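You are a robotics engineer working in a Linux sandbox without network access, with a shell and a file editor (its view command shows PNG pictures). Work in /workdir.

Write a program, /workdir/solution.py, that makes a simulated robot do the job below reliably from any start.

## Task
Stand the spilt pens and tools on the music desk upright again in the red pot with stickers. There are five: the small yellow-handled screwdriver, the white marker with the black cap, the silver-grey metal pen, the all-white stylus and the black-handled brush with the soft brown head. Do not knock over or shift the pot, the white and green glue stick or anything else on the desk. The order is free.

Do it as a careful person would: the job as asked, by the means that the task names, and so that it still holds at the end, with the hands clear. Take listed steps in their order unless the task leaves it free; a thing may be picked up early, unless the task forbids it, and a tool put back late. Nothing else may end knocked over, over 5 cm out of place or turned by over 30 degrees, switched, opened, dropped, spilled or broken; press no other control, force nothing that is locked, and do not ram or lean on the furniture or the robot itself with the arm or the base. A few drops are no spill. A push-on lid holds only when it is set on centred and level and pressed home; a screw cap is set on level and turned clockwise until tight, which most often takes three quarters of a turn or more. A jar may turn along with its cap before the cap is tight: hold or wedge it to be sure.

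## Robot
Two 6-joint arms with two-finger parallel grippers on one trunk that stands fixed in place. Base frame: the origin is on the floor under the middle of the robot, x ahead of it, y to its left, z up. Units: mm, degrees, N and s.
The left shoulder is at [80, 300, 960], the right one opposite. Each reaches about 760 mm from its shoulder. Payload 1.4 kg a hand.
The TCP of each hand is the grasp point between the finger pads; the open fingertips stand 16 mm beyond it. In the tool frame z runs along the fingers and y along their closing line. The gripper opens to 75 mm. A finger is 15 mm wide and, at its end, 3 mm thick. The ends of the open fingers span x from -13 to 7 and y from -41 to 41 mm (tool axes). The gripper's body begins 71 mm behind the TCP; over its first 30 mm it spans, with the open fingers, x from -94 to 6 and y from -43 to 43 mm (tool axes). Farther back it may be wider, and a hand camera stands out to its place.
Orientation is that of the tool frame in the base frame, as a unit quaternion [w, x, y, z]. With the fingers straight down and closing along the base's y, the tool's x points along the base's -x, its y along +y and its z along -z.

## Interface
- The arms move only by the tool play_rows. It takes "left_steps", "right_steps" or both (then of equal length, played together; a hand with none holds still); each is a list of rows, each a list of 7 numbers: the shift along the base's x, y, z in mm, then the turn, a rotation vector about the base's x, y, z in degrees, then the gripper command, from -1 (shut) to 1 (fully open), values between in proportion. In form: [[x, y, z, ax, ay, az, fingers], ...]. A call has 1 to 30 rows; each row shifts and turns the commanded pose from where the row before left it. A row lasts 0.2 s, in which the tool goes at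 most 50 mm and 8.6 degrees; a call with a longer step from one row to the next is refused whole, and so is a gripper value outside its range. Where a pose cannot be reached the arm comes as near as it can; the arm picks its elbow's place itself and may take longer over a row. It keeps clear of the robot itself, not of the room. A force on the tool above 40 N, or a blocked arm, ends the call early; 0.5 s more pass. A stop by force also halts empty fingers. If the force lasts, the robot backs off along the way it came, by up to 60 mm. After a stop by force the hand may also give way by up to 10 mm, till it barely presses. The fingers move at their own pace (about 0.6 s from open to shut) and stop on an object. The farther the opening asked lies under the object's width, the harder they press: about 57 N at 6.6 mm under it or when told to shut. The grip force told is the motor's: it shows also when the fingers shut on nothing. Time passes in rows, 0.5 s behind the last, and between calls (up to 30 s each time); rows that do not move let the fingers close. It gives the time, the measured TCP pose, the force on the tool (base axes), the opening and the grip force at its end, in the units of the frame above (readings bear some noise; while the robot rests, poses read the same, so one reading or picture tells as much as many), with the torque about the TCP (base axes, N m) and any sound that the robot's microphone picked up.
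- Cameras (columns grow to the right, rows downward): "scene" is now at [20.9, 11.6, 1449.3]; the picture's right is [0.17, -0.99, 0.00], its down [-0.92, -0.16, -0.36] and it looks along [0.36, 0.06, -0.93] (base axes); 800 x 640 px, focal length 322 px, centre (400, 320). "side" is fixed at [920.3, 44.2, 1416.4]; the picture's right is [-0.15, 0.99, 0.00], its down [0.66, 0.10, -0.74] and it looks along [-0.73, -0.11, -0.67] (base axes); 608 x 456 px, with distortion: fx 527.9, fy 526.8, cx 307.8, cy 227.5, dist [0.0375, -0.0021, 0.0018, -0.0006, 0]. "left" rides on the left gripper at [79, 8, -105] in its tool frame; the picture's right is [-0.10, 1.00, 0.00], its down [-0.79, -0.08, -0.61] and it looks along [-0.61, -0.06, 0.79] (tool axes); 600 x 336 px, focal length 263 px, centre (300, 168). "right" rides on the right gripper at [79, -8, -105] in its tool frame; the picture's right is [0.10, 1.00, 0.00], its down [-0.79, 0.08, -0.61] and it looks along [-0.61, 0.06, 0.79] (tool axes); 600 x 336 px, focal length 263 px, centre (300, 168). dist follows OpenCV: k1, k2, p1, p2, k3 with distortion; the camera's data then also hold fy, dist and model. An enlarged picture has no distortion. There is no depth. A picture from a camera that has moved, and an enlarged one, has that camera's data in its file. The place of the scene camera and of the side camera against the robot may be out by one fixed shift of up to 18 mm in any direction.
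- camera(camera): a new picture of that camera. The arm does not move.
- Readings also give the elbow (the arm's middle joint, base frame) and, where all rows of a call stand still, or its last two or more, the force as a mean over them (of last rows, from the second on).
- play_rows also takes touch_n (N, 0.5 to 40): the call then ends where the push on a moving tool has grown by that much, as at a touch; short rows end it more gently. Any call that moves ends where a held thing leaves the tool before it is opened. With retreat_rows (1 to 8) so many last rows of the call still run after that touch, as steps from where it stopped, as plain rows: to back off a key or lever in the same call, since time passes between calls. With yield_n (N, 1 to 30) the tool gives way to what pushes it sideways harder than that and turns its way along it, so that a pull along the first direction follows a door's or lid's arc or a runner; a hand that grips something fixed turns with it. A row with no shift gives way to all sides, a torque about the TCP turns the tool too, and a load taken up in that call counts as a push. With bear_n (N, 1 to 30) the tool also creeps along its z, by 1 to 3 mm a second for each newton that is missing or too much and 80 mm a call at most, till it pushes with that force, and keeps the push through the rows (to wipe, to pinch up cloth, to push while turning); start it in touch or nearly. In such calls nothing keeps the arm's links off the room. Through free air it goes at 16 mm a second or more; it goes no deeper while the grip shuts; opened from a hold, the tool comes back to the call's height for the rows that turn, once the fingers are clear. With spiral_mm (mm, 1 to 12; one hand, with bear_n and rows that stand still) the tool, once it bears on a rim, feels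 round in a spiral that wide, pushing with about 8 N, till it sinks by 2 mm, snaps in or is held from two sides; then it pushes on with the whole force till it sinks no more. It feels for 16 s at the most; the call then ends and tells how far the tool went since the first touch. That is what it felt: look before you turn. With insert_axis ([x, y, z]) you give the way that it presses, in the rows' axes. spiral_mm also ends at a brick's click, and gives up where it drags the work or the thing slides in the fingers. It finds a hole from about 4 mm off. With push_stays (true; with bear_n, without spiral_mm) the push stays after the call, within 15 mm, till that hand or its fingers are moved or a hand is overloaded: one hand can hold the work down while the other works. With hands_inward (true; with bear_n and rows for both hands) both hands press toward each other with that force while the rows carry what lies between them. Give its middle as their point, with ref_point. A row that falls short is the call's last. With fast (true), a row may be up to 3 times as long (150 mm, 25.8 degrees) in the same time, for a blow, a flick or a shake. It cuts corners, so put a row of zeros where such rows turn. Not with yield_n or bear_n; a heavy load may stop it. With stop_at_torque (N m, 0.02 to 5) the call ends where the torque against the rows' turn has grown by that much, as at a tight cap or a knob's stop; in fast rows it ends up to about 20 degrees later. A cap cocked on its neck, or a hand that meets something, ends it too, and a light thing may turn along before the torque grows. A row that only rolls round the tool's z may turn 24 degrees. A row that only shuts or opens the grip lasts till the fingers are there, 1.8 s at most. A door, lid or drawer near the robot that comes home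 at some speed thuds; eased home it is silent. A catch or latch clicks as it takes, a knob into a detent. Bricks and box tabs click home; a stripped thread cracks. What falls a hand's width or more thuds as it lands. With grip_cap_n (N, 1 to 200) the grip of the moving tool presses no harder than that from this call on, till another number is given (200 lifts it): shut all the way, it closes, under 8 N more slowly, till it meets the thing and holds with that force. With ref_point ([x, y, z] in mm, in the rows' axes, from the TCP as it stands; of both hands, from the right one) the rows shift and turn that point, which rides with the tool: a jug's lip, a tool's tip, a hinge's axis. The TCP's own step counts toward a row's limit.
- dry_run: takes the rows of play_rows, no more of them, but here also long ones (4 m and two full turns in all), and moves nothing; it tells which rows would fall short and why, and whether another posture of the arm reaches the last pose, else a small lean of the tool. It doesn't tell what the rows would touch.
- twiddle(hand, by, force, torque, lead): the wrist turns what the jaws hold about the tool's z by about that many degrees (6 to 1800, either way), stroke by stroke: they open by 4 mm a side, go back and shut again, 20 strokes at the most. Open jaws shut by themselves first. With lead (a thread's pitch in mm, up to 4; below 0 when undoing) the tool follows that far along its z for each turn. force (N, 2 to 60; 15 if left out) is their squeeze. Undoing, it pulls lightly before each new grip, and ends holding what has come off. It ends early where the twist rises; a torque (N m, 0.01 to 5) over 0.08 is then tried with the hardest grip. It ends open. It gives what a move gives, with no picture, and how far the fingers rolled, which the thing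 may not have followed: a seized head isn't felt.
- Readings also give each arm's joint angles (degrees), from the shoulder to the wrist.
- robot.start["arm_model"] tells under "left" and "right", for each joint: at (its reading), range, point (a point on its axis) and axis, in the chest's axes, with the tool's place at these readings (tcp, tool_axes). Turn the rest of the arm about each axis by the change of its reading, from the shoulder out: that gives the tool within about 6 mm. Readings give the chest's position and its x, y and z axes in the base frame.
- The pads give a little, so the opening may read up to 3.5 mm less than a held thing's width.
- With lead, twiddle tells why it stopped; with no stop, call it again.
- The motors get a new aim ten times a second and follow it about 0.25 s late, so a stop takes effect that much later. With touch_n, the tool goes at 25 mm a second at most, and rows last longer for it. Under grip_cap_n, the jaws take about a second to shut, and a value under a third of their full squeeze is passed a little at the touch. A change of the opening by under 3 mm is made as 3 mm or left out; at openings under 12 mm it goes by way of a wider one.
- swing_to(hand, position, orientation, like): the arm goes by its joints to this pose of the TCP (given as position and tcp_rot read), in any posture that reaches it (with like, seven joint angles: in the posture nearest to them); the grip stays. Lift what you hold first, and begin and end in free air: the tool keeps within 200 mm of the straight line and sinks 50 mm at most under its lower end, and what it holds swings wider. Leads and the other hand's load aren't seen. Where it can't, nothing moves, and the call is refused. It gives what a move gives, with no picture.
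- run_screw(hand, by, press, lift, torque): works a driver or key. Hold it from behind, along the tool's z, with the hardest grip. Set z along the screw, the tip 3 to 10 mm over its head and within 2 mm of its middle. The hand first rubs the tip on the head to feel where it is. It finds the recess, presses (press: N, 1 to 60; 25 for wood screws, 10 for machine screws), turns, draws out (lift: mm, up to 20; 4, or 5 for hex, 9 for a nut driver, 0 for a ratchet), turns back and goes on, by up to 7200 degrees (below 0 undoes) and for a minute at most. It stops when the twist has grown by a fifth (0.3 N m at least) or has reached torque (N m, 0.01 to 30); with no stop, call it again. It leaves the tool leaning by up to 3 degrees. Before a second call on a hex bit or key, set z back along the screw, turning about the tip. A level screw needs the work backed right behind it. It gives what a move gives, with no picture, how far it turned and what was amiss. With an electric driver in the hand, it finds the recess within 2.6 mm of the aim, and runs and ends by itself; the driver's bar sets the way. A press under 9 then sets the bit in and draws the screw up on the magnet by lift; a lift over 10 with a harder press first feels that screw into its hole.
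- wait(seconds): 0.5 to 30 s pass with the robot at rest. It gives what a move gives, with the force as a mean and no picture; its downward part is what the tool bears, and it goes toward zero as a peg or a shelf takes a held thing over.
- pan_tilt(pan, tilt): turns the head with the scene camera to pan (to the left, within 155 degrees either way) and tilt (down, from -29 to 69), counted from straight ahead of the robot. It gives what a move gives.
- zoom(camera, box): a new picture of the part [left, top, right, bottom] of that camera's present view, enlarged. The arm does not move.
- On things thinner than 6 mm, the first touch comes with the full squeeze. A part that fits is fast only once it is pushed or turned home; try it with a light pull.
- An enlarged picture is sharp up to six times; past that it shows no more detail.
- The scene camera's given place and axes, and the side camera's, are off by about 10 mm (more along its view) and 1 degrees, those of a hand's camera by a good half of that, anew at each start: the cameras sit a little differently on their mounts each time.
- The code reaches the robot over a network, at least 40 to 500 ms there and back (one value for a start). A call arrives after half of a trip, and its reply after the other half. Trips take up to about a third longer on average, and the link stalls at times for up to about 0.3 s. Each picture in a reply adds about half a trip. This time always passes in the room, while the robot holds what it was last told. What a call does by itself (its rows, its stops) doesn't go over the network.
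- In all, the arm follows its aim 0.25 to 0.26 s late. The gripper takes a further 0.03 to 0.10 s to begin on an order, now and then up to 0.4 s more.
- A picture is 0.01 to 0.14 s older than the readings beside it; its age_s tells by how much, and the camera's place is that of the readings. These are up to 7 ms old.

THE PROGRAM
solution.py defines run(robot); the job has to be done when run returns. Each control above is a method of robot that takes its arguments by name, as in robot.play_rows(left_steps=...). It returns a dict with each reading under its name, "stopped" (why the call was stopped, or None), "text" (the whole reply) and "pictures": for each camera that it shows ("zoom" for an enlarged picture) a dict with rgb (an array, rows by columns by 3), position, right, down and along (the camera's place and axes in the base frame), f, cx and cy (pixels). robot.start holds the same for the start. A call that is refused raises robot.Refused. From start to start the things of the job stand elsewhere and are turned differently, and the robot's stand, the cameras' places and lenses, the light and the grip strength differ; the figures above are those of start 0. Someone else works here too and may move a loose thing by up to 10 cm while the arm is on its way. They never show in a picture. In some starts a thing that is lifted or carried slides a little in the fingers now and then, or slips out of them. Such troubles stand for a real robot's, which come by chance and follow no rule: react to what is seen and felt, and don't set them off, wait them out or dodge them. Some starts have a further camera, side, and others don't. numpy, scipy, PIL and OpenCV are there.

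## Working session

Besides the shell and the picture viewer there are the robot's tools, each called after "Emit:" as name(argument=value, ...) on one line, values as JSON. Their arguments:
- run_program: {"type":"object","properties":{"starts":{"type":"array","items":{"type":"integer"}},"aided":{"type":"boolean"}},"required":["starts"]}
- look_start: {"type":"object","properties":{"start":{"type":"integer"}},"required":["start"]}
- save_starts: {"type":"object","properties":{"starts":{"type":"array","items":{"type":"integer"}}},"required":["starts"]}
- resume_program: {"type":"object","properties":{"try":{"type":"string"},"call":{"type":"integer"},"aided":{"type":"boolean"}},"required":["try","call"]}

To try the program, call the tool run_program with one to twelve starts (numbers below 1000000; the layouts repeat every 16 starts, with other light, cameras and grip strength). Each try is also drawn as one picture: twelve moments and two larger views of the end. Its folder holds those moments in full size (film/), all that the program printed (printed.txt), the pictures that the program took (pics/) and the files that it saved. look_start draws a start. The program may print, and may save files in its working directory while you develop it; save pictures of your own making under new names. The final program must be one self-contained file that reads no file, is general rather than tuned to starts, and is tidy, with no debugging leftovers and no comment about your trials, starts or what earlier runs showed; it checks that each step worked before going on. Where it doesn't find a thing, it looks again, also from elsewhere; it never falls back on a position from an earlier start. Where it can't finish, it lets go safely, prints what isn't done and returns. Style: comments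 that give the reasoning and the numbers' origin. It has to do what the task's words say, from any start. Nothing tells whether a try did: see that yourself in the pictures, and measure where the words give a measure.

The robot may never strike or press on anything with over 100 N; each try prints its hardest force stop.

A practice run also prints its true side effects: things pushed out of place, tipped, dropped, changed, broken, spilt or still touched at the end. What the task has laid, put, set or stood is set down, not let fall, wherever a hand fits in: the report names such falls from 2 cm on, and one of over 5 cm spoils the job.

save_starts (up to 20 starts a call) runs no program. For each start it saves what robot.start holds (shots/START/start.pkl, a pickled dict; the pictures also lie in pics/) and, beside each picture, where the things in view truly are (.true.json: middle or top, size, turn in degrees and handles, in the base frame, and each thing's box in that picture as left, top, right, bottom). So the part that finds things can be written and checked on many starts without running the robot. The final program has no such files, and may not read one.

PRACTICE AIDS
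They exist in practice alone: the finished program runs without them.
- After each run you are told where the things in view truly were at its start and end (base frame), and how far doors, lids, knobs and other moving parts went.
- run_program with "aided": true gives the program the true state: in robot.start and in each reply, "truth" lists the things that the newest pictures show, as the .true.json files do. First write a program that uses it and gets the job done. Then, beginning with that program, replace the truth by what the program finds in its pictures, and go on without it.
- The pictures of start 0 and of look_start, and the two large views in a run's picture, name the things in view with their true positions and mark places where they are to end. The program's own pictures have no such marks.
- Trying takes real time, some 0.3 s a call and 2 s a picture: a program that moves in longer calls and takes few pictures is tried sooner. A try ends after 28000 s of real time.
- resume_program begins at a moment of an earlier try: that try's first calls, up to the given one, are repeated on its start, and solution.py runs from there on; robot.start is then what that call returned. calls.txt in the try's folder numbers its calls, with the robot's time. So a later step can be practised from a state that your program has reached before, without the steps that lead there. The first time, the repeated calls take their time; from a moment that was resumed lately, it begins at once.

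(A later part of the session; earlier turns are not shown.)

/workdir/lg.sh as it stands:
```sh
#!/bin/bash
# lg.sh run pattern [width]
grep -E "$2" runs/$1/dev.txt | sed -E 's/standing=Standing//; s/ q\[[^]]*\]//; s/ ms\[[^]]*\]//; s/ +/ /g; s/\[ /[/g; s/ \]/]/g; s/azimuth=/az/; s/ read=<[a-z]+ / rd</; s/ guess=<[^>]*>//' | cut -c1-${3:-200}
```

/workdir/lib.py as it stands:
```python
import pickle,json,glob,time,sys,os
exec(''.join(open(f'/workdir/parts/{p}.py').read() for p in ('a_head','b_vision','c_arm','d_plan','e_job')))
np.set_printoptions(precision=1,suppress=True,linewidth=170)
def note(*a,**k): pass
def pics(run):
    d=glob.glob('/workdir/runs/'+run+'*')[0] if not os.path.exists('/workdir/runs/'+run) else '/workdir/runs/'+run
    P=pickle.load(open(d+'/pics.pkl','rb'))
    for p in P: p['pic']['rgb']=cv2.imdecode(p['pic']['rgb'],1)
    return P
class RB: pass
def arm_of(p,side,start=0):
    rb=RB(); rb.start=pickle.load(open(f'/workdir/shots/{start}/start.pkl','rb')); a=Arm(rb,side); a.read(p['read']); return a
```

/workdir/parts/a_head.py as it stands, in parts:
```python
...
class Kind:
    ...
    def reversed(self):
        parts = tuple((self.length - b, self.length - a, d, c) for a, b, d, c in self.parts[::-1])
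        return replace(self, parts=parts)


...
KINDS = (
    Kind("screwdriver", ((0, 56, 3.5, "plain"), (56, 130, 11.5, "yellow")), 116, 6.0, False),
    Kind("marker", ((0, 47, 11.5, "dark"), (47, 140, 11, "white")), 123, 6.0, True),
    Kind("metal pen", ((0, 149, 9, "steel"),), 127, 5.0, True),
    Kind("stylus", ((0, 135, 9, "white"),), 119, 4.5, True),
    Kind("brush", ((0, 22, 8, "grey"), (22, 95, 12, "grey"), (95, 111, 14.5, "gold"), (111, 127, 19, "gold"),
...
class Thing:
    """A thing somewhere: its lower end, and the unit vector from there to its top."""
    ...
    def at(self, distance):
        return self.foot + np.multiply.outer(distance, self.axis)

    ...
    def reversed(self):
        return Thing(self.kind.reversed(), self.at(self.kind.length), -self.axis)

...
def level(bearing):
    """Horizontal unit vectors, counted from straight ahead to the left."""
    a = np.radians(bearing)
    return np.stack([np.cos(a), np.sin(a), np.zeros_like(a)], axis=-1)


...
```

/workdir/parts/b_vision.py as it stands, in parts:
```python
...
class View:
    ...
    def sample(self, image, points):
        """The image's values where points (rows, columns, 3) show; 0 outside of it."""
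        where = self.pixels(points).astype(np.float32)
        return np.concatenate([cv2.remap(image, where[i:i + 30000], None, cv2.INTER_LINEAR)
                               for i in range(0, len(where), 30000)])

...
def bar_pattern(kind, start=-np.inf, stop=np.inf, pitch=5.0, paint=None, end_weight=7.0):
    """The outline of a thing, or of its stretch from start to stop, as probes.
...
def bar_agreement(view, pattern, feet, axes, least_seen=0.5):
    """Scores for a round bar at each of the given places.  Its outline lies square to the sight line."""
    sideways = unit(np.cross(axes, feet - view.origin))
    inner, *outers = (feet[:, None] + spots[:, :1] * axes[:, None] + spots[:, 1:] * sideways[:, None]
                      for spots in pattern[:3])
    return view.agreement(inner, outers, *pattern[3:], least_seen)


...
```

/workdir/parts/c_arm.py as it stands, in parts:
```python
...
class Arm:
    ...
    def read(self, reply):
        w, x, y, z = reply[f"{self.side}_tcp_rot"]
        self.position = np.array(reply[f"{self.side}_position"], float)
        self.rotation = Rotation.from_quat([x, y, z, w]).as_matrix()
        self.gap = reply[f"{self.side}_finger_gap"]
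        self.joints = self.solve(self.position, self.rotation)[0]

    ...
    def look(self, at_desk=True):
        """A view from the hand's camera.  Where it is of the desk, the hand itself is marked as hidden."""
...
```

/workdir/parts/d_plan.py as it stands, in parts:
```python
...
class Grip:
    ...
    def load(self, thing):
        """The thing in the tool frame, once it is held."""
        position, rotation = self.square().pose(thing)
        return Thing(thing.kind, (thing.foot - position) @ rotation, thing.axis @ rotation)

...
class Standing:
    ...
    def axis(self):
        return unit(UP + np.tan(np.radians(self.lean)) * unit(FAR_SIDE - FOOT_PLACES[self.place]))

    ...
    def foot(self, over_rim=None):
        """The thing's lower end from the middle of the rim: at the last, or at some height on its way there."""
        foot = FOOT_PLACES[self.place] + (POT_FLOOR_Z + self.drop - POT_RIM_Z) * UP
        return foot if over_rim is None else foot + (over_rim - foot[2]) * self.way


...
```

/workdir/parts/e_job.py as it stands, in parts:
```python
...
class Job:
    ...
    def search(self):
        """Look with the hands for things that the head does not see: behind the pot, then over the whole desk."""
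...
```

```bash
cd /workdir && ./lg.sh 027_start211 "choice|TRUE|setback|inside| in " 200
```

```text
 TRUE POT 381,-112
#16 t38 choice thing=<screw foot[184.8 -162.2 756.] b-0.7 z0.00> grip=<l f1 at24 a10 r0 p9> place=<screw foot[243.7 -112.5 756.] b30.0 z0.00> merit=0.81
#23 t61 setback trouble=the left arm cannot reach [274. -148. 782.] arm=l p[285.8 -144.2 796.] gap46.7
#29 t71 choice thing=<marke foot[206. 41.5 756.] b-0.6 z0.00> grip=<l f0 at123 a10 r0 p3> place=None merit=1.08
 TRUE marke -4,8 t13 f903
 TRUE marke 13,-2 t12 f905
 TRUE marke -3,4 t12 f782
#63 t122 inside error=[-2.6 -0.9 0.] over=25.36 sag=-0.64 arm=l p[389.3 -106.4 910.5] gap9.1
 TRUE marke -8,3 t12 f754
#68 t126 in d016 arm=l p[384.1 -106.5 882.5] gap9.1 short=3.36 place=0 touched=False
 TRUE marke 11,-2 t29 f753
#74 t135 choice thing=<metal foot[181.1 16.5 755.] b-0.4 z0.00> grip=<r f0 at127 a10 r0 p10> place=None merit=1.33
 TRUE pen -10,13 t19 f897
 TRUE pen 25,-3 t19 f897
 TRUE POT 382,-112; marke 13,4 t28 f753; pen 15,0 t18 f798
#105 t183 in d025 arm=r p[394.3 -120.3 938.5] gap8.2 short=50.93 place=1 touched=True
 TRUE pen 13,-18 t18 f771
#120 t198 inside error=[-6.7 -1.3 0.] over=3.43 sag=14.41 arm=r p[394.4 -125.3 911.7] gap8.2
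 TRUE pen 8,-20 t17 f766
#123 t201 in d027 arm=r p[389.7 -128.2 907.4] gap8.2 short=5.13 place=4 touched=False
 TRUE marke 7,7 t31 f753; pen 19,-12 t25 f753
#129 t210 choice thing=<stylu foot[319.3 -38.8 754.5] b178.9 z0.00> grip=<r f1 at119 a10 r8 p10> place=None merit=0.98
 TRUE stylu 12,11 t19 f968
 TRUE stylu -8,19 t28 f970
 TRUE stylu 4,12 t28 f972
 TRUE stylu -19,15 t28 f975
 TRUE stylu -32,11 t28 f857
 TRUE stylu -34,10 t28 f846
 TRUE POT 387,-112; marke 6,7 t31 f753; pen 18,-12 t26 f753; stylu -46,7 t28 f803
#173 t269 in d040 arm=r p[314.1 -105.2 867.2] gap7.2 short=-19.52 place=2 touched=False
 TRUE POT 387,-113
#180 t278 choice thing=<screw foot[182.3 -194.8 756.] b-2.0 z0.00> grip=<r f0 at83 a10 r0 p9> place=<screw foot[280. -145. 756.] b90.0 z0.00> merit=0.82
 TRUE screw -104,50 t85 f812
#207 t322 choice thing=<screw foot[286.7 -150.9 756.] b86.2 z0.00> grip=<r f0 at116 a10 r0 p10> place=None merit=1.18
 TRUE screw -13,13 t14 f899
 TRUE screw 16,-7 t15 f899
 TRUE screw 3,-14 t15 f786
#240 t366 inside error=[13.8 12.8 0.] over=29.75 sag=17.58 arm=r p[390.5 -127. 922.7] gap10.7
 TRUE screw 5,-9 t15 f755
#246 t371 in d054 arm=r p[392.8 -122.2 891.9] gap10.7 short=4.95 place=2 touched=False
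 TRUE screw -1,-9 t32 f751; marke 6,11 t31 f753; pen 19,-8 t28 f754
#252 t380 choice thing=<stylu foot[412. -38. 754.5] b-129.2 z0.00> grip=<r f1 at98 a10 r8 p10> place=<stylu foot[353.8 -21.5 754.5] b-120.0 z0.00> merit=0.53
 TRUE stylu -82,50 t90 f812
#279 t428 choice thing=<stylu foot[274.4 -139.5 754.5] b56.0 z0.00> grip=<r f0 at119 a10 r0 p10> place=None merit=1.22
 TRUE stylu 0,11 t16 f908
 TRUE stylu 2,4 t16 f909
 TRUE stylu -10,7 t16 f790
#312 t472 inside error=[14.3 0.8 0.] over=27.37 sag=17.12 arm=r p[367.8 -112.9 924.8] gap7.4
 TRUE stylu -6,9 t16 f763
#318 t477 in d069 arm=r p[371.5 -111.3 897.] gap7.4 short=5.57 place=3 touched=False
 TRUE stylu 6,24 t25 f752
#324 t486 choice thing=<brush foot[587.8 21. 762.] b-170.3 z0.00> grip=<l f0 at74 a10 r0 p9> place=<brush foot[441.2 101.2 762.] b-135.0 z0.00> merit=0.72
 TRUE brush -22,179 t89 f809
#349 t529 choice thing=<brush foot[437.9 107.4 762.] b-134.3 z0.00> grip=<l f0 at112 a20 r0 p10> place=None merit=0.96
 TRUE brush -7,-2 t5 f895
 TRUE brush 16,0 t3 f900
 TRUE brush 5,-7 t4 f784; screw -1,-3 t30 f751; marke 6,13 t30 f753; pen 20,-3 t26 f754; stylu 4,26 t24 f752
#383 t572 inside error=[-10.6 4.8 0.] over=31.87 sag=-1.20 arm=l p[400. -124.5 905.8] gap24.8
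 TRUE brush -5,-7 t4 f752; screw -2,0 t29 f751
#389 t578 in d086 arm=l p[390.9 -124. 873.6] gap24.8 short=5.67 place=4 touched=False
 TRUE brush 4,-23 t20 f748; POT 389,-112; screw 0,-6 t32 f751; pen 20,-4 t25 f754
```

```bash
cd /workdir && sed -n '/^#129/,/^#180/p' runs/027_start211/dev.txt | cut -c1-330
```

```text
#129 t210 added d029 added=1285.76
#129 t210 plans  give=0.00 plans=[[screwdriver, None, -inf]]
#129 t210 plans  give=0.00 plans=[[screwdriver, None, -inf], [screwdriver, <r f0 at71 a10 r0 p9>, 0.27]]
#129 t210 plans  give=0.00 plans=[[screwdriver, None, -inf], [screwdriver, <r f0 at71 a10 r0 p9>, 0.27], [stylus, <r f1 at119 a10 r8 p10>, 0.98]]
#129 t210 choice  thing=<stylu foot[319.3 -38.8 754.5] b178.9 z0.00> grip=<r f1 at119 a10 r8 p10> place=None merit=0.98
#132 t227 stray  stray=0.00
#132 t227 hover d030 arm=r p[287.1  -0.2 836.7] gap29.1 ms[-19.1  36.8] q[47. 47. 74. 71.  2. 48.] thing=<stylu foot[167.7  -9.9 754.5] b3.7 z0.00> guess=<stylu foot[165.2   0.5 754.5] b-1.1 z-0.00> score=1.00
#135 t229 sight d031 arm=r p[285.7  -1.4 795.3] gap29.1 ms[-16.8  36.3] q[47. 52. 76. 65.  1. 45.] thing=<stylu foot[179.   -3.  754.5] b3.2 z0.00> guess=<stylu foot[167.7  -9.9 754.5] b3.7 z0.00> score=0.50
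#137 t230 sight d032 arm=r p[297.2   4.6 784.4] gap29.1 ms[-16.8  36.3] q[47. 55. 72. 66.  1. 44.] thing=<stylu foot[190.8  -3.9 754.5] b3.1 z0.00> guess=<stylu foot[179.   -3.  754.5] b3.2 z0.00> score=0.67
#138 t232 down  lag=0.88 sunk=13.60 height=4.00 arm=r p[310.1   6.6 770.8] gap29.1 ms[-16.8  36.3] q[46. 59. 68. 66.  1. 43.]
#139 t233 down  lag=4.48 sunk=0.40 height=0.00 arm=r p[310.1   6.6 770.4] gap29.1 ms[-16.8  36.3] q[46. 59. 68. 66.  1. 43.]
#140 t234 down  lag=8.38 sunk=0.10 height=-4.00 arm=r p[310.3   6.7 770.3] gap29.1 ms[-16.8  36.3] q[46. 59. 68. 66.  1. 43.]
#142 t234 sight d033 arm=r p[309.8   7.  771.2] gap29.1 ms[-16.8  36.3] q[46. 59. 68. 66.  2. 43.] thing=<stylu foot[193.9  -6.1 759.8] b3.8 z0.00> guess=<stylu foot[190.8  -3.9 759.8] b3.1 z0.00> score=0.72
#143 t236 gripped  arm=r p[310.2   6.8 770.7] gap7.2 ms[-16.8  36.3] q[46. 59. 68. 66.  1. 43.] desk_z=5.28 aside=3.73
#144 t238 lifted  arm=r p[309.7   6.7 838.7] gap7.2 ms[-16.8  36.3] q[46. 53. 62. 77.  1. 43.] at=116.09
  TRUE stylu 12,11 t19 f968
#146 t244 held  best=[ 44.2  -7.  -10.1] fit=0.50
#146 t244 over d034 arm=r p[ 369.7 -105.2 1035.9] gap7.2 ms[-16.8  36.3] q[ 32. -24. 134.   4.   0.   4.] thing=<stylu foot[ 434.  -141.3  902.4] b-15.3 z1.00> score=0.50 pot=[ 392.7 -135.8    0. ] standing=Standing(place=2, azimuth=30, lean=14.0, drop=6.0) read=<stylu foot[ 351.4 -106.8  919.9] b15.2 z0.97>
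  TRUE stylu -8,19 t28 f970
#148 t247 held  best=[21.5 -1.8 -4.5] fit=0.57
#148 t247 over d035 arm=r p[ 347.1  -96.  1035.4] gap7.2 ms[-16.8  36.3] q[ 36. -21. 125.  20.  -3.   6.] thing=<stylu foot[ 379.  -133.7  901.3] b10.1 z0.99> score=0.57 pot=[ 392.7 -135.8    0. ] standing=Standing(place=2, azimuth=30, lean=14.0, drop=6.0) read=<stylu foot[328.8 -98.4 917.5] b16.5 z0.97>
  TRUE stylu 4,12 t28 f972
#150 t248 held  best=[47.7 -6.1 -2.9] fit=0.50
#150 t248 over d036 arm=r p[ 360.8 -104.1 1036.5] gap7.2 ms[-16.8  36.3] q[ 33. -19. 123.  20.   0.   4.] thing=<stylu foot[ 415.2 -147.5  903. ] b12.1 z0.98> score=0.50 pot=[ 392.8 -135.9    0. ] standing=Standing(place=2, azimuth=30, lean=14.0, drop=6.0) read=<stylu foot[ 341.7 -106.3  918.7] b15.8 z0.97>
  TRUE stylu -19,15 t28 f975
#152 t250 held  best=[49.3 -4.8 -0.8] fit=0.46
#152 t250 over d037 arm=r p[ 336.3  -99.4 1040.4] gap7.2 ms[-16.8  36.3] q[ 37. -24. 125.  22.  -4.   7.] thing=<stylu foot[ 390.1 -143.7  907.6] b15.6 z0.97> score=0.46 pot=[ 392.7 -135.8    0. ] standing=Standing(place=2, azimuth=30, lean=14.0, drop=6.0) read=<stylu foot[ 318.3 -101.7  922.4] b16.5 z0.97>
#154 t253 down  lag=0.83 sunk=7.50 height=115.06 arm=r p[ 334.1 -100.7 1008.6] gap7.2 ms[-16.8  36.3] q[ 37. -24. 133.  15.  -5.   7.]
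#155 t255 down  lag=-2.04 sunk=11.20 height=106.73 arm=r p[333.1 -99.2 997.4] gap7.2 ms[-16.8  36.3] q[ 37. -23. 135.  13.  -4.   7.]
#156 t255 down  lag=0.38 sunk=5.90 height=98.40 arm=r p[ 331.5 -101.3  991.5] gap7.2 ms[-16.8  36.3] q[ 37. -24. 137.  11.  -5.   7.]
#157 t256 down  lag=-1.59 sunk=10.30 height=90.07 arm=r p[ 330.7 -100.6  981.2] gap7.2 ms[-16.8  36.3] q[ 38. -23. 139.   9.  -4.   7.]
#158 t257 down  lag=-2.16 sunk=8.90 height=81.75 arm=r p[ 329.6 -101.8  972.3] gap7.2 ms[-16.8  36.3] q[ 38. -23. 140.   7.  -4.   7.]
#159 t258 down  lag=-1.43 sunk=7.60 height=73.42 arm=r p[ 328.3 -102.   964.7] gap7.2 ms[-16.8  36.3] q[ 38. -23. 142.   5.  -4.   7.]
#160 t259 down  lag=-2.71 sunk=9.60 height=65.09 arm=r p[ 327.1 -102.7  955.1] gap7.2 ms[-16.8  36.3] q[ 38. -23. 144.   3.  -4.   7.]
#161 t260 down  lag=-2.18 sunk=7.80 height=56.76 arm=r p[ 326.4 -102.   947.3] gap7.2 ms[-16.8  36.3] q[ 38. -22. 145.   1.  -5.   7.]
#162 t260 down  lag=-2.65 sunk=8.80 height=48.43 arm=r p[ 325.1 -102.2  938.5] gap7.2 ms[-16.8  36.3] q[ 38. -21. 147.  -2.  -5.   7.]
#163 t261 down  lag=-2.42 sunk=8.10 height=40.11 arm=r p[ 324.  -102.7  930.4] gap7.2 ms[-16.8  36.3] q[ 38. -21. 149.  -4.  -5.   7.]
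#164 t262 down  lag=-3.10 sunk=9.00 height=31.78 arm=r p[ 322.7 -102.   921.4] gap7.2 ms[-16.8  36.3] q[ 39. -20. 151.  -7.  -5.   7.]
  TRUE stylu -32,11 t28 f857
#165 t262 rim d038 coarse=[ 0.4 -1.6  1.1] best=[ 3.7 -1.3 -2.9 -0.3 -3.2] fit=0.34
#166 t264 down  lag=-1.70 sunk=10.60 height=19.78 arm=r p[ 321.  -103.9  910.8] gap7.2 ms[-16.8  36.3] q[ 39. -19. 153. -10.  -5.   7.]
  TRUE stylu -34,10 t28 f846
#167 t264 rim d039 coarse=[ 0.6 -1.   1.6] best=[-3.2  0.1  2.6  4.1 -4.1] fit=0.22
#168 t265 down  lag=-1.38 sunk=10.00 height=9.47 arm=r p[ 318.7 -104.8  900.8] gap7.2 ms[-16.8  36.3] q[ 39. -18. 155. -13.  -5.   8.]
#169 t266 down  lag=-2.17 sunk=9.40 height=0.85 arm=r p[ 316.9 -104.3  891.4] gap7.2 ms[-16.8  36.3] q[ 39. -16. 156. -16.  -6.   8.]
#170 t267 down  lag=-1.85 sunk=8.30 height=-7.77 arm=r p[ 316.9 -105.5  883.1] gap7.2 ms[-16.8  36.3] q[ 39. -14. 158. -19.  -5.   8.]
#171 t268 down  lag=-0.03 sunk=6.80 height=-16.38 arm=r p[ 315.4 -105.   876.3] gap7.2 ms[-16.8  36.3] q[ 39. -13. 159. -22.  -6.   8.]
#172 t269 down  lag=-0.52 sunk=9.10 height=-25.00 arm=r p[ 314.1 -105.2  867.2] gap7.2 ms[-16.8  36.3] q[ 39. -11. 160. -26.  -6.   8.]
  TRUE POT 387,-112; marke 6,7 t31 f753; pen 18,-12 t26 f753; stylu -46,7 t28 f803
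#173 t269 in d040 arm=r p[ 314.1 -105.2  867.2] gap7.2 ms[-16.8  36.3] q[ 39. -11. 160. -26.  -6.   8.] short=-19.52 place=2 touched=False
  TRUE POT 387,-113
#179 t278 glue  best=[563.6 -55.3] fit=0.89
#179 t278 lying  c=[bru[502.   7.]0.92, scr[ 247. -197.]0.84, sty[369. -90.]0.58, sty[369. -90.]0.58, scr[ 305. -199.]0.57, bru[395. -55.]0.52, bru[557.  14.]0.49, met[573.  18.]0.34, mar[368. -92.]0.33]
#179 t278 survey d041 desk=pot[ 395.6 -137.7] glue[563.6 -55.3   0. ] brush[502.   7.]b-170(0.93) screw[ 247. -197.]b-2(0.84) stylu[369. -90.]b51(1.00)
#180 t278 plans  give=0.00 plans=[[screwdriver, None, -inf]]
```

```bash
cd /workdir && python3 - <<'EOF'
import cv2,numpy as np,json
r='runs/026_start200/pics/'
ims=[cv2.resize(cv2.imread(r+n+'.png'),(600,336)) for n in ('273_zoom','276_left','279_left','282_left','287_left','291_left')]
cv2.imwrite('v.png',np.vstack([np.hstack(ims[i:i+2]) for i in (0,2,4)]))
for n in ('276_left','279_left','282_left','287_left','291_left'): print(n,json.load(open(r+n+'.json'))['position'])
EOF
sed -n 264,282p runs/026_start200/calls.txt | tr '\n' ';'
```

```text
276_left [400.1, -28.7, 956.6]
279_left [402.0, -36.7, 911.8]
282_left [401.8, -35.6, 898.9]
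287_left [402.5, -34.4, 886.7]
291_left [362.0, -23.4, 951.6]
264 393.2 s play_rows;265 393.3 s zoom;266 398.8 s zoom;267 400.3 s play_rows;268 406.7 s play_rows;269 406.8 s camera;270 408.0 s play_rows;271 409.2 s play_rows;272 409.4 s camera;273 410.5 s play_rows;274 410.6 s camera;275 412.0 s play_rows;276 413.2 s wait;277 414.2 s play_rows;278 416.0 s play_rows;279 422.0 s play_rows;280 422.1 s zoom;281 427.7 s zoom;282 429.0 s play_rows;
```

View /workdir/v.png

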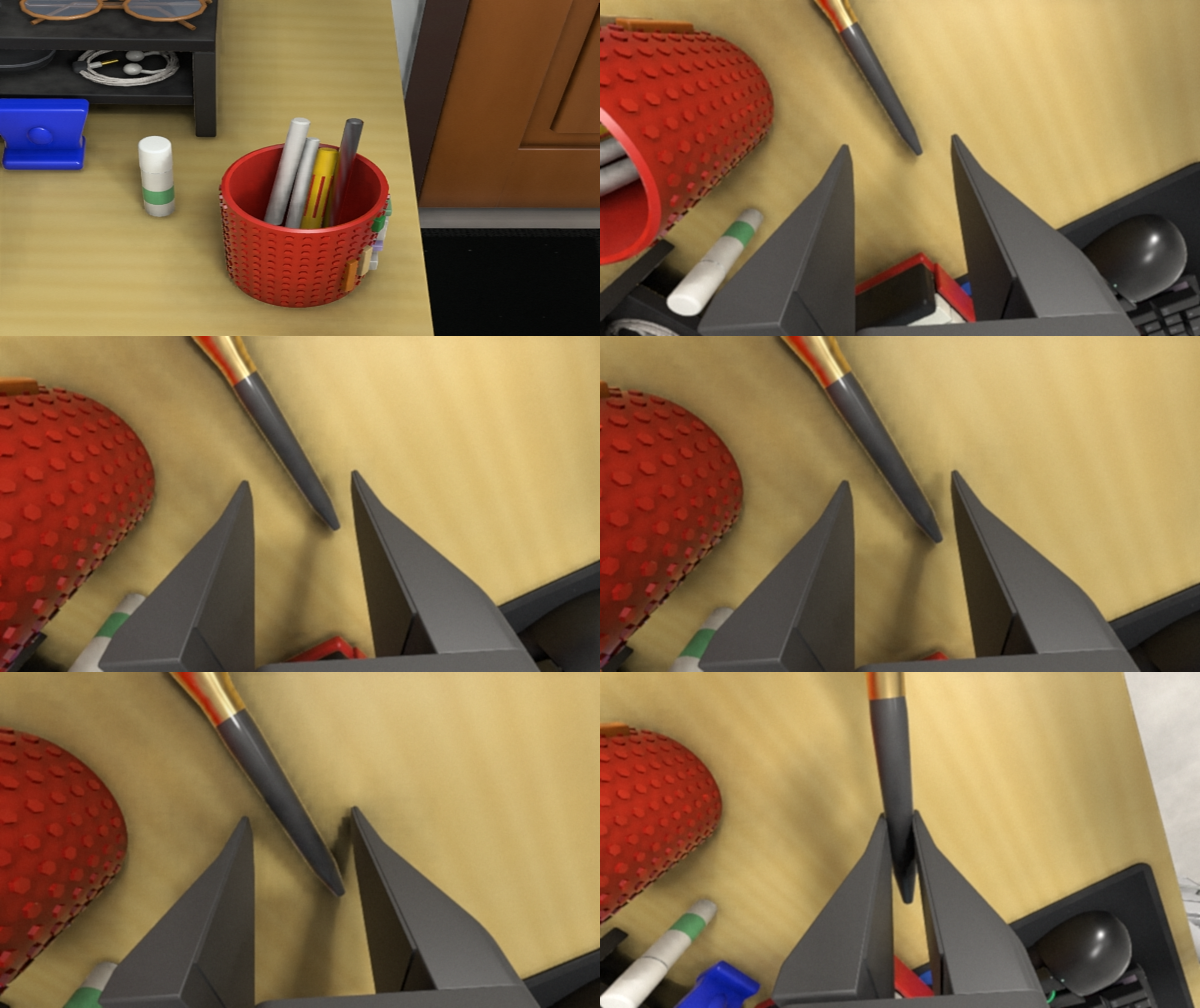

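```bash
cd /workdir && python3 - <<'EOF'
import cv2,numpy as np,json
r='runs/026_start200/pics/'
ims=[cv2.resize(cv2.imread(r+n+'.png'),(600,336)) for n in ('301_zoom','305_left','309_left','311_left')]
cv2.imwrite('v2.png',np.vstack([np.hstack(ims[i:i+2]) for i in (0,2)]))
for n in ('305_left','309_left','311_left','322_left','325_left','327_left','331_left'): j=json.load(open(r+n+'.json')); print(n,j['position'],j['along'])
EOF
python3 mont.py 027_start211 30 31 32 33 34 35 36 37 38 39 40 -w 400 -n 4
```

```text
305_left [377.0, -13.7, 962.6] [-0.0817, -0.301, -0.9501]
309_left [374.6, -0.7, 922.2] [-0.0823, -0.3046, -0.9489]
311_left [373.4, -4.2, 908.0] [-0.0776, -0.3067, -0.9487]
322_left [378.8, -9.6, 965.0] [-0.0745, -0.308, -0.9485]
325_left [373.2, 0.8, 919.5] [-0.0878, -0.2986, -0.9503]
327_left [374.4, -4.9, 911.2] [-0.0844, -0.3044, -0.9488]
331_left [372.8, -5.9, 902.8] [-0.0816, -0.283, -0.9556]
```

View /workdir/v2.png

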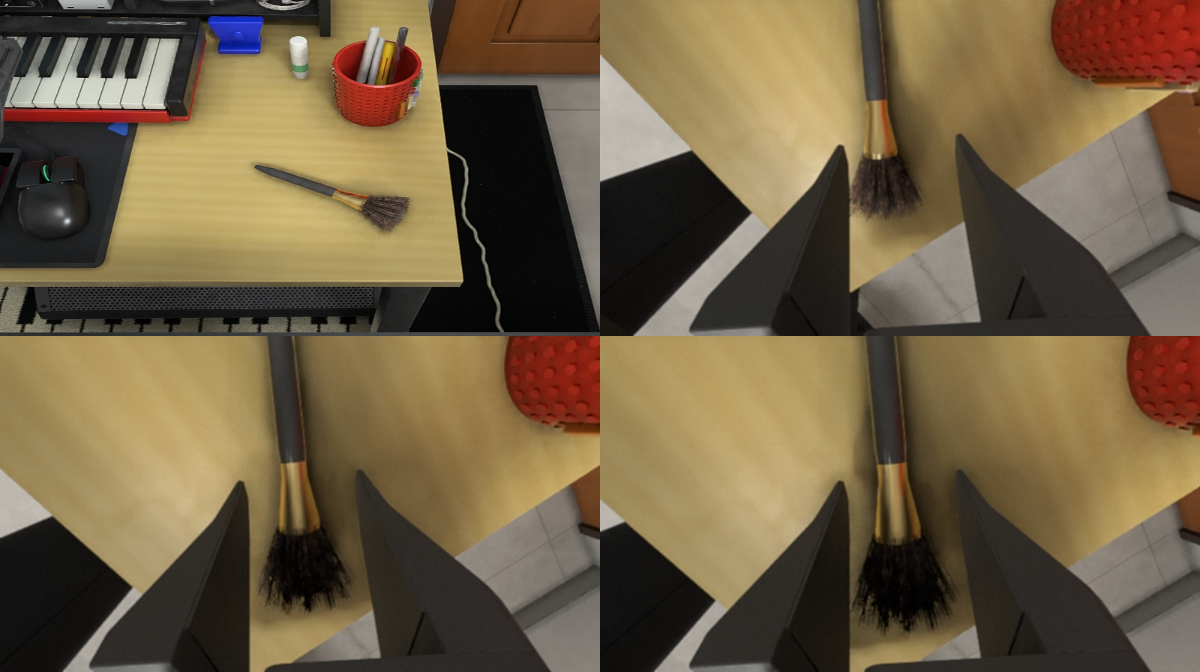

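View /workdir/v.png

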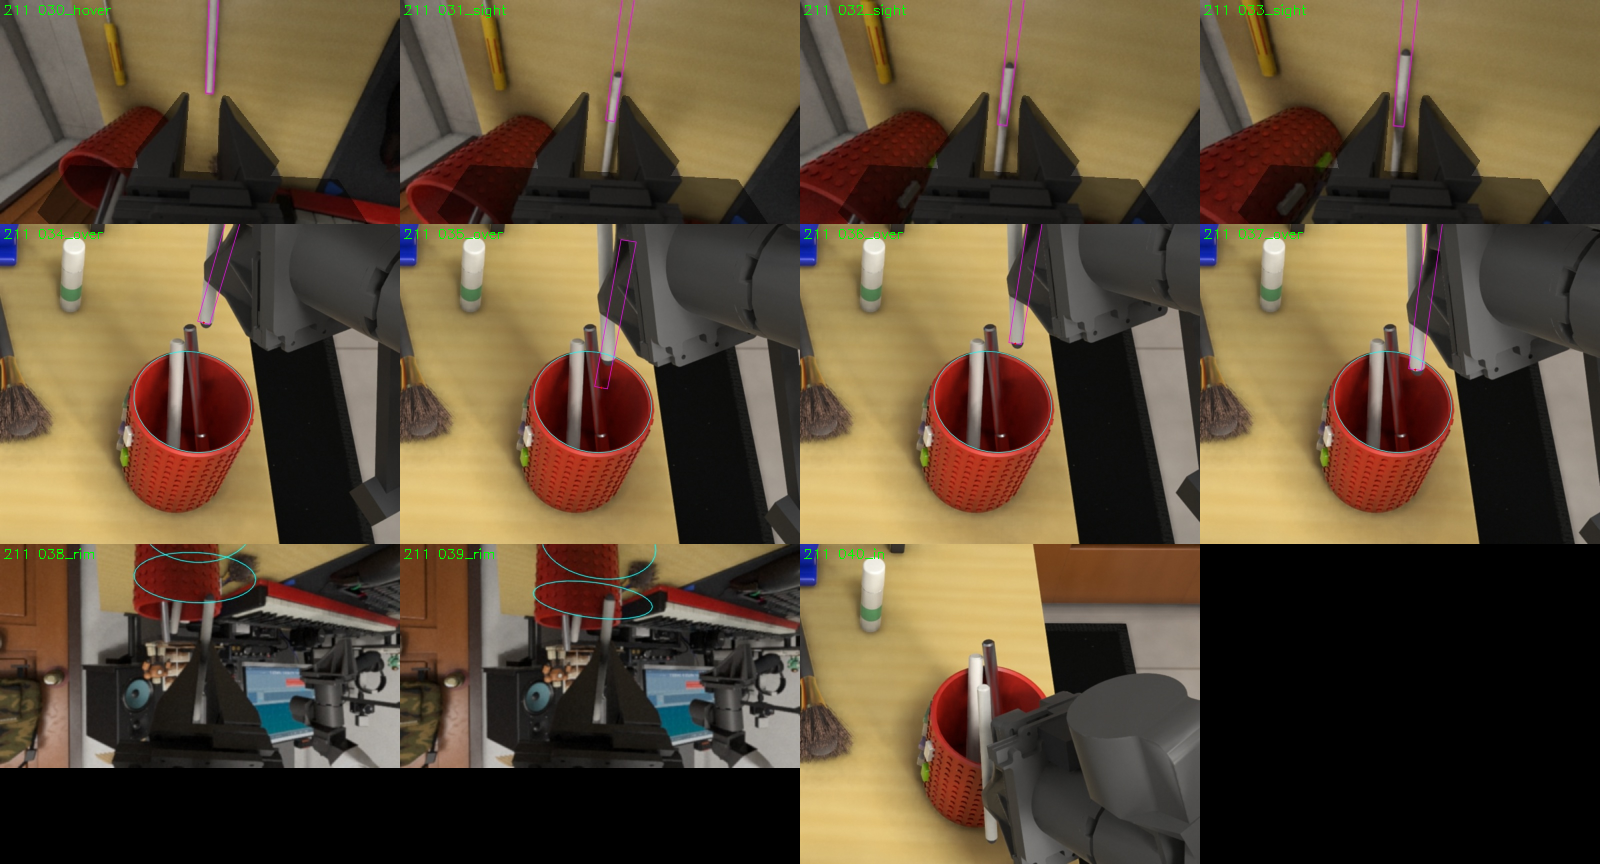

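```bash
cd /workdir && cat > t32.py <<'EOF'
exec(open('lib.py').read())
import re
rows=[]
for run in sorted(glob.glob('runs/02[03457]_start*')):
    if not os.path.exists(run+'/dev.txt'): continue
    txt=open(run+'/dev.txt').read()
    P={p['n']:p for p in pics(os.path.basename(run))}
    flipped=None
    for line in txt.split('\n'):
        m=re.search(r'choice .*grip=<(\w) f(\d) at(\d+)',line)
        if m: side={'r':'right','l':'left'}[m[1]]; flipped=int(m[2]); at=float(m[3])
        m=re.match(r'#(\d+) t\d+ (sight|hover) (d\d+) .*thing=<(\w+) foot\[([^\]]*)\] b([-\d.]+) .*guess=<\w+ foot\[([^\]]*)\].*score=([-\d.]+)',line)
        if not m: continue
        p=P[int(m[1])]; kind=next(k for k in KINDS if k.name.startswith(m[4]))
        if flipped: kind=kind.reversed()
        thing=Thing(kind,np.array(m[5].split(),float),level(float(m[6])))
        arm=arm_of(p,side)
        class R:
            def camera(s,camera): return {'pictures':{side:p['pic']}}
        arm.robot=R(); view=arm.look(); 
        view.origin=p['origin']
        along=np.array([[s for a,b,d,c in kind.parts if d>5 and c!='gold' for s in np.arange(a+4.0,b-3.0,3.0)]])
        seen=view.sample(view.seen,thing.at(along)); bare=view.sample(view.maps['wood']*view.seen,thing.at(along))
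        full=bar_agreement(view,bar_pattern(kind,pitch=3.0),thing.foot[None],thing.axis[None],0.1)[0]
        rows.append((os.path.basename(run),m[3],m[2],kind.name,flipped,at,float(m[8]),float(bare.sum()*3),float(seen.sum()*3),float(full),float((thing.foot-np.array(m[7].split(),float))@thing.axis)))
pickle.dump(rows,open('t32.pkl','wb'))
for tag in ('hover','sight'):
  for k in KINDS:
    r=[x for x in rows if x[2]==tag and x[3]==k.name]
    a=np.array([x[6:] for x in r]); print(tag,k.name,len(r),'score',np.percentile(a[:,0],[0,2,10,50]).round(2).tolist(),'bare mm',np.percentile(a[:,1],[50,90,98,100]).round(0).tolist(),'along',np.percentile(abs(a[:,4]),[50,90,98,100]).round(0).tolist())
for x in sorted(rows,key=lambda x:-x[7])[:30]: print(x[:6],np.round(x[6:],2).tolist())
EOF
python3 t32.py; grep -h " held " runs/02[03457]_start*/dev.txt | sed 's/.*best=\[//; s/\] fit=/ /' | python3 -c "
import sys,numpy as np
a=np.array([l.split() for l in sys.stdin],float); print(len(a)); r=np.hypot(a[:,0],a[:,1]); print(np.percentile(r,[50,90,95,98,99,100])); print(np.percentile(a[:,3],[0,1,2,5,10,50])); print(a[np.argsort(-r)[:12]]); print(a[np.argsort(a[:,3])[:12]])"
```

```text
hover screwdriver 57 score [0.01, 0.56, 0.65, 0.96] bare mm [0.0, 0.0, 0.0, 57.0] along [5.0, 12.0, 16.0, 17.0]
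hover marker 31 score [0.96, 0.98, 1.0, 1.0] bare mm [0.0, 0.0, 0.0, 0.0] along [5.0, 12.0, 15.0, 17.0]
hover metal pen 29 score [0.79, 0.8, 0.9, 0.94] bare mm [0.0, 0.0, 0.0, 0.0] along [2.0, 5.0, 8.0, 8.0]
hover stylus 32 score [0.76, 0.88, 1.0, 1.0] bare mm [0.0, 0.0, 0.0, 0.0] along [2.0, 7.0, 9.0, 9.0]
hover brush 52 score [0.63, 0.63, 0.68, 0.83] bare mm [6.0, 12.0, 13.0, 17.0] along [5.0, 13.0, 17.0, 17.0]
sight screwdriver 146 score [0.0, 0.12, 0.66, 0.94] bare mm [0.0, 0.0, 18.0, 69.0] along [1.0, 5.0, 11.0, 12.0]
sight marker 93 score [0.0, 0.63, 0.98, 1.0] bare mm [0.0, 0.0, 15.0, 87.0] along [1.0, 3.0, 5.0, 8.0]
sight metal pen 88 score [0.0, 0.78, 0.87, 0.93] bare mm [0.0, 0.0, 0.0, 89.0] along [1.0, 3.0, 5.0, 7.0]
sight stylus 96 score [0.5, 0.7, 0.93, 1.0] bare mm [0.0, 0.0, 31.0, 54.0] along [2.0, 4.0, 12.0, 12.0]
sight brush 189 score [0.5, 0.53, 0.62, 0.84] bare mm [7.0, 13.0, 32.0, 70.0] along [2.0, 6.0, 11.0, 12.0]
('020_start54', 'd037', 'sight', 'metal pen', 0, 127.0) [0.0, 89.44, 89.44, 0.0, 0.0]
('020_start46', 'd027', 'sight', 'marker', 0, 123.0) [0.0, 87.0, 87.0, 0.0, 0.0]
('020_start47', 'd033', 'sight', 'marker', 0, 123.0) [0.0, 87.0, 87.0, 0.0, 0.0]
('020_start37', 'd051', 'sight', 'brush', 1, 79.0) [0.89, 69.92, 108.0, 0.68, 0.64]
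('023_start83', 'd054', 'sight', 'screwdriver', 0, 116.0) [0.0, 69.0, 69.0, 0.0, 0.0]
('020_start37', 'd053', 'sight', 'brush', 1, 79.0) [0.91, 68.48, 105.0, 0.69, -2.03]
('020_start44', 'd049', 'sight', 'brush', 1, 55.0) [0.77, 63.57, 114.0, 0.41, -4.86]
('025_start99', 'd006', 'hover', 'screwdriver', 1, 12.0) [0.01, 57.0, 69.0, 0.0, 17.19]
('027_start211', 'd031', 'sight', 'stylus', 1, 119.0) [0.5, 54.11, 102.0, 0.18, 11.67]
('025_start131', 'd007', 'sight', 'screwdriver', 1, 24.0) [0.0, 54.0, 69.0, 0.0, 0.0]
('027_start211', 'd032', 'sight', 'stylus', 1, 119.0) [0.67, 45.0, 102.0, 0.51, 11.73]
('025_start67', 'd059', 'sight', 'brush', 1, 55.0) [0.56, 40.86, 114.0, 0.48, -10.57]
('027_start211', 'd033', 'sight', 'stylus', 1, 119.0) [0.72, 30.0, 90.0, 0.6, 2.95]
('023_start39', 'd049', 'sight', 'brush', 1, 79.0) [0.74, 29.5, 84.09, 0.73, -8.59]
('020_start46', 'd052', 'sight', 'brush', 0, 46.0) [0.76, 29.24, 114.0, 0.38, -3.71]
('020_start43', 'd048', 'sight', 'brush', 0, 34.0) [1.0, 26.06, 107.06, 0.65, -3.2]
('020_start43', 'd047', 'sight', 'brush', 0, 34.0) [1.0, 25.17, 114.0, 0.72, -11.1]
('023_start67', 'd062', 'sight', 'screwdriver', 1, 60.0) [0.23, 24.57, 69.0, 0.16, -12.1]
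('027_start210', 'd053', 'sight', 'brush', 0, 49.0) [0.68, 24.47, 84.0, 0.42, -1.17]
('025_start35', 'd048', 'sight', 'brush', 1, 79.0) [0.92, 20.81, 108.0, 0.57, 0.12]
('023_start83', 'd075', 'sight', 'brush', 1, 55.0) [0.59, 18.3, 114.0, 0.32, 0.11]
('020_start46', 'd050', 'sight', 'brush', 0, 46.0) [0.99, 17.81, 114.0, 0.67, -9.07]
('027_start210', 'd051', 'sight', 'brush', 0, 49.0) [0.76, 17.4, 105.47, 0.51, 0.02]
('020_start37', 'd007', 'sight', 'screwdriver', 0, 116.0) [0.14, 17.22, 69.0, 0.11, 11.54]
('023_start39', 'd046', 'hover', 'brush', 1, 79.0) [0.71, 17.09, 114.0, 0.7, 2.2]
('027_start209', 'd007', 'sight', 'screwdriver', 0, 116.0) [0.13, 16.35, 69.0, 0.11, 11.14]
('027_start210', 'd049', 'sight', 'brush', 0, 49.0) [0.7, 16.01, 114.0, 0.53, -3.86]
('020_start44', 'd047', 'sight', 'brush', 1, 55.0) [0.87, 15.56, 114.0, 0.61, -0.94]
('020_start42', 'd061', 'sight', 'brush', 1, 79.0) [0.83, 15.3, 111.0, 0.69, -2.13]
('020_start44', 'd048', 'sight', 'brush', 1, 55.0) [0.82, 15.29, 114.0, 0.49, 0.72]Traceback (most recent call last):
  File "<string>", line 3, in <module>
    a=np.array([l.split() for l in sys.stdin],float); print(len(a)); r=np.hypot(a[:,0],a[:,1]); print(np.percentile(r,[50,90,95,98,99,100])); print(np.percentile(a[:,3],[0,1,2,5,10,50])); print(a[np.argsort(-r)[:12]]); print(a[np.argsort(a[:,3])[:12]])
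ValueError: setting an array element with a sequence. The requested array has an inhomogeneous shape after 1 dimensions. The detected shape was (303,) + inhomogeneous part.
```

```bash
cd /workdir && grep -h " held " runs/02[03457]_start*/dev.txt | grep -v setback | sed 's/.*best=\[//; s/\] fit=/ /' | python3 -c "
import sys,numpy as np
np.set_printoptions(suppress=True,precision=2)
a=np.array([l.split() for l in sys.stdin if len(l.split())==4],float); print(len(a)); r=np.hypot(a[:,0],a[:,1]); print(np.percentile(r,[50,90,95,98,99,100])); print(np.percentile(a[:,3],[0,1,2,5,10,50])); print(a[np.argsort(-r)[:12]].tolist()); print(a[np.argsort(a[:,3])[:12]].tolist())"; python3 mont.py 020_start37 50 51 53 020_start44 49 025_start67 59 023_start39 49 020_start46 52 020_start43 48 027_start210 53 -w 500 -n 3
```

```text
301
[12.81 25.03 27.06 31.02 32.15 49.53]
[0.41 0.5  0.57 0.71 0.76 0.95]
[[49.3, -4.8, -0.8, 0.46], [47.7, -6.1, -2.9, 0.5], [44.2, -7.0, -10.1, 0.5], [32.0, -3.1, -4.0, 0.8], [30.2, -9.2, 2.0, 0.91], [-22.1, 22.3, -3.9, 0.9], [-23.1, 20.7, -1.9, 0.91], [-22.5, 21.1, -3.6, 0.95], [-17.0, 23.7, 0.6, 0.94], [-25.6, 12.5, -2.4, 0.94], [-20.8, 19.3, -1.3, 0.91], [-16.6, 22.9, 0.5, 0.96]]
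[[11.8, 5.3, -28.4, 0.41], [49.3, -4.8, -0.8, 0.46], [47.7, -6.1, -2.9, 0.5], [44.2, -7.0, -10.1, 0.5], [2.3, 14.5, 6.9, 0.52], [12.4, 1.8, -28.1, 0.55], [21.5, -1.8, -4.5, 0.57], [8.9, -3.5, -10.3, 0.66], [-3.4, 11.4, 2.5, 0.67], [1.5, 14.8, 3.9, 0.67], [7.6, 13.1, 2.9, 0.67], [1.7, 14.4, 3.4, 0.67]]
```

View /workdir/v.png

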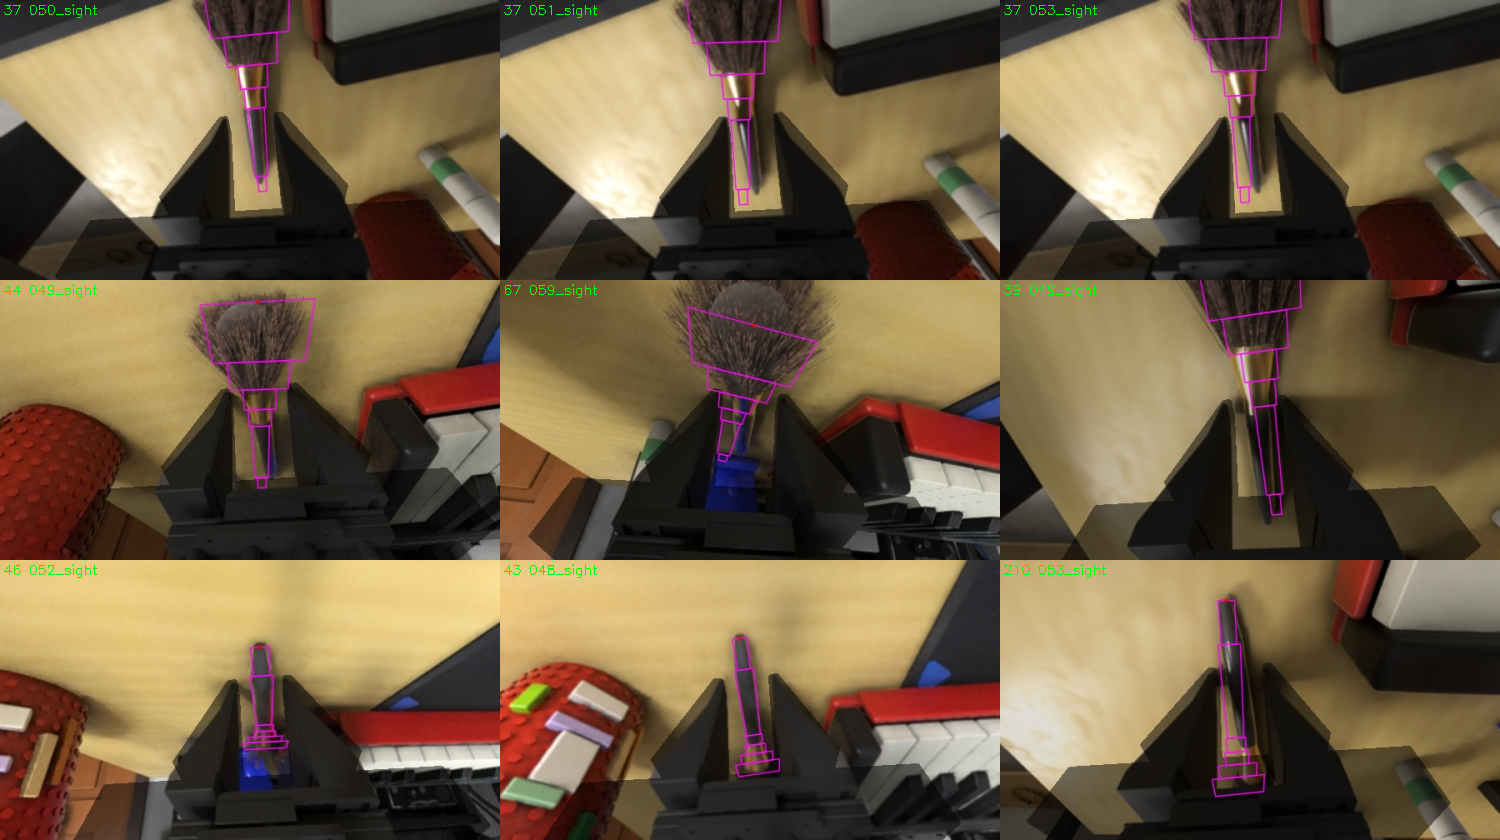

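```bash
cd /workdir && sed -i 's/for s in np.arange(a+4.0,b-3.0,3.0)\]\])/for s in np.arange(a+4.0,b-3.0,3.0) if s<at+10]+[at]])/' t32.py && python3 t32.py | head -28; for r in runs/02[03457]_start*; do [ -f $r/dev.txt ] && awk -v r=$r '/ choice /{m=0} / inside /{m=1} / in d/{ if(!m) print r, $0}' $r/dev.txt | sed 's/arm=.*short/short/'; done
```

```text
hover screwdriver 57 score [0.01, 0.56, 0.65, 0.96] bare mm [0.0, 0.0, 0.0, 6.0] along [5.0, 12.0, 16.0, 17.0]
hover marker 31 score [0.96, 0.98, 1.0, 1.0] bare mm [0.0, 0.0, 0.0, 0.0] along [5.0, 12.0, 15.0, 17.0]
hover metal pen 29 score [0.79, 0.8, 0.9, 0.94] bare mm [0.0, 0.0, 0.0, 0.0] along [2.0, 5.0, 8.0, 8.0]
hover stylus 32 score [0.76, 0.88, 1.0, 1.0] bare mm [0.0, 0.0, 0.0, 0.0] along [2.0, 7.0, 9.0, 9.0]
hover brush 52 score [0.63, 0.63, 0.68, 0.83] bare mm [3.0, 3.0, 8.0, 17.0] along [5.0, 13.0, 17.0, 17.0]
sight screwdriver 146 score [0.0, 0.12, 0.66, 0.94] bare mm [0.0, 0.0, 18.0, 69.0] along [1.0, 5.0, 11.0, 12.0]
sight marker 93 score [0.0, 0.63, 0.98, 1.0] bare mm [0.0, 0.0, 14.0, 87.0] along [1.0, 3.0, 5.0, 8.0]
sight metal pen 88 score [0.0, 0.78, 0.87, 0.93] bare mm [0.0, 0.0, 0.0, 83.0] along [1.0, 3.0, 5.0, 7.0]
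sight stylus 96 score [0.5, 0.7, 0.93, 1.0] bare mm [0.0, 0.0, 31.0, 54.0] along [2.0, 4.0, 12.0, 12.0]
sight brush 189 score [0.5, 0.53, 0.62, 0.84] bare mm [3.0, 3.0, 8.0, 11.0] along [2.0, 6.0, 11.0, 12.0]
('020_start46', 'd027', 'sight', 'marker', 0, 123.0) [0.0, 87.0, 87.0, 0.0, 0.0]
('020_start47', 'd033', 'sight', 'marker', 0, 123.0) [0.0, 87.0, 87.0, 0.0, 0.0]
('020_start54', 'd037', 'sight', 'metal pen', 0, 127.0) [0.0, 83.44, 83.44, 0.0, 0.0]
('023_start83', 'd054', 'sight', 'screwdriver', 0, 116.0) [0.0, 69.0, 69.0, 0.0, 0.0]
('027_start211', 'd031', 'sight', 'stylus', 1, 119.0) [0.5, 54.11, 102.0, 0.18, 11.67]
('027_start211', 'd032', 'sight', 'stylus', 1, 119.0) [0.67, 45.0, 102.0, 0.51, 11.73]
('027_start211', 'd033', 'sight', 'stylus', 1, 119.0) [0.72, 30.0, 90.0, 0.6, 2.95]
('023_start67', 'd062', 'sight', 'screwdriver', 1, 60.0) [0.23, 24.57, 69.0, 0.16, -12.1]
('020_start37', 'd007', 'sight', 'screwdriver', 0, 116.0) [0.14, 19.89, 69.0, 0.11, 11.54]
('025_start131', 'd007', 'sight', 'screwdriver', 1, 24.0) [0.0, 18.0, 33.0, 0.0, 0.0]
('027_start209', 'd007', 'sight', 'screwdriver', 0, 116.0) [0.13, 17.48, 69.0, 0.11, 11.14]
('023_start39', 'd046', 'hover', 'brush', 1, 79.0) [0.71, 17.09, 45.0, 0.7, 2.2]
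('023_start39', 'd047', 'sight', 'brush', 1, 79.0) [0.75, 11.3, 45.0, 0.72, 1.23]
('023_start39', 'd048', 'sight', 'brush', 1, 79.0) [0.75, 10.68, 45.0, 0.73, 2.57]
('020_start47', 'd057', 'sight', 'brush', 1, 115.0) [0.96, 9.0, 66.0, 0.75, 0.75]
('020_start47', 'd056', 'sight', 'brush', 1, 115.0) [0.98, 8.44, 66.56, 0.74, -0.29]
('020_start47', 'd055', 'hover', 'brush', 1, 115.0) [0.78, 8.12, 81.0, 0.75, -0.17]
('020_start43', 'd053', 'sight', 'brush', 0, 112.0) [0.84, 7.55, 57.56, 0.77, 1.82]
runs/020_start51 #94 t171 in d023 short=51.16 place=1 touched=True
runs/020_start51 #313 t572 in d071 short=74.69 place=4 touched=True
runs/023_start83 #91 t153 in d022 short=55.10 place=1 touched=True
runs/025_start83 #106 t190 in d025 short=54.27 place=1 touched=True
runs/027_start211 #105 t183 in d025 short=50.93 place=1 touched=True
runs/027_start211 #173 t269 in d040 short=-19.52 place=2 touched=False
```

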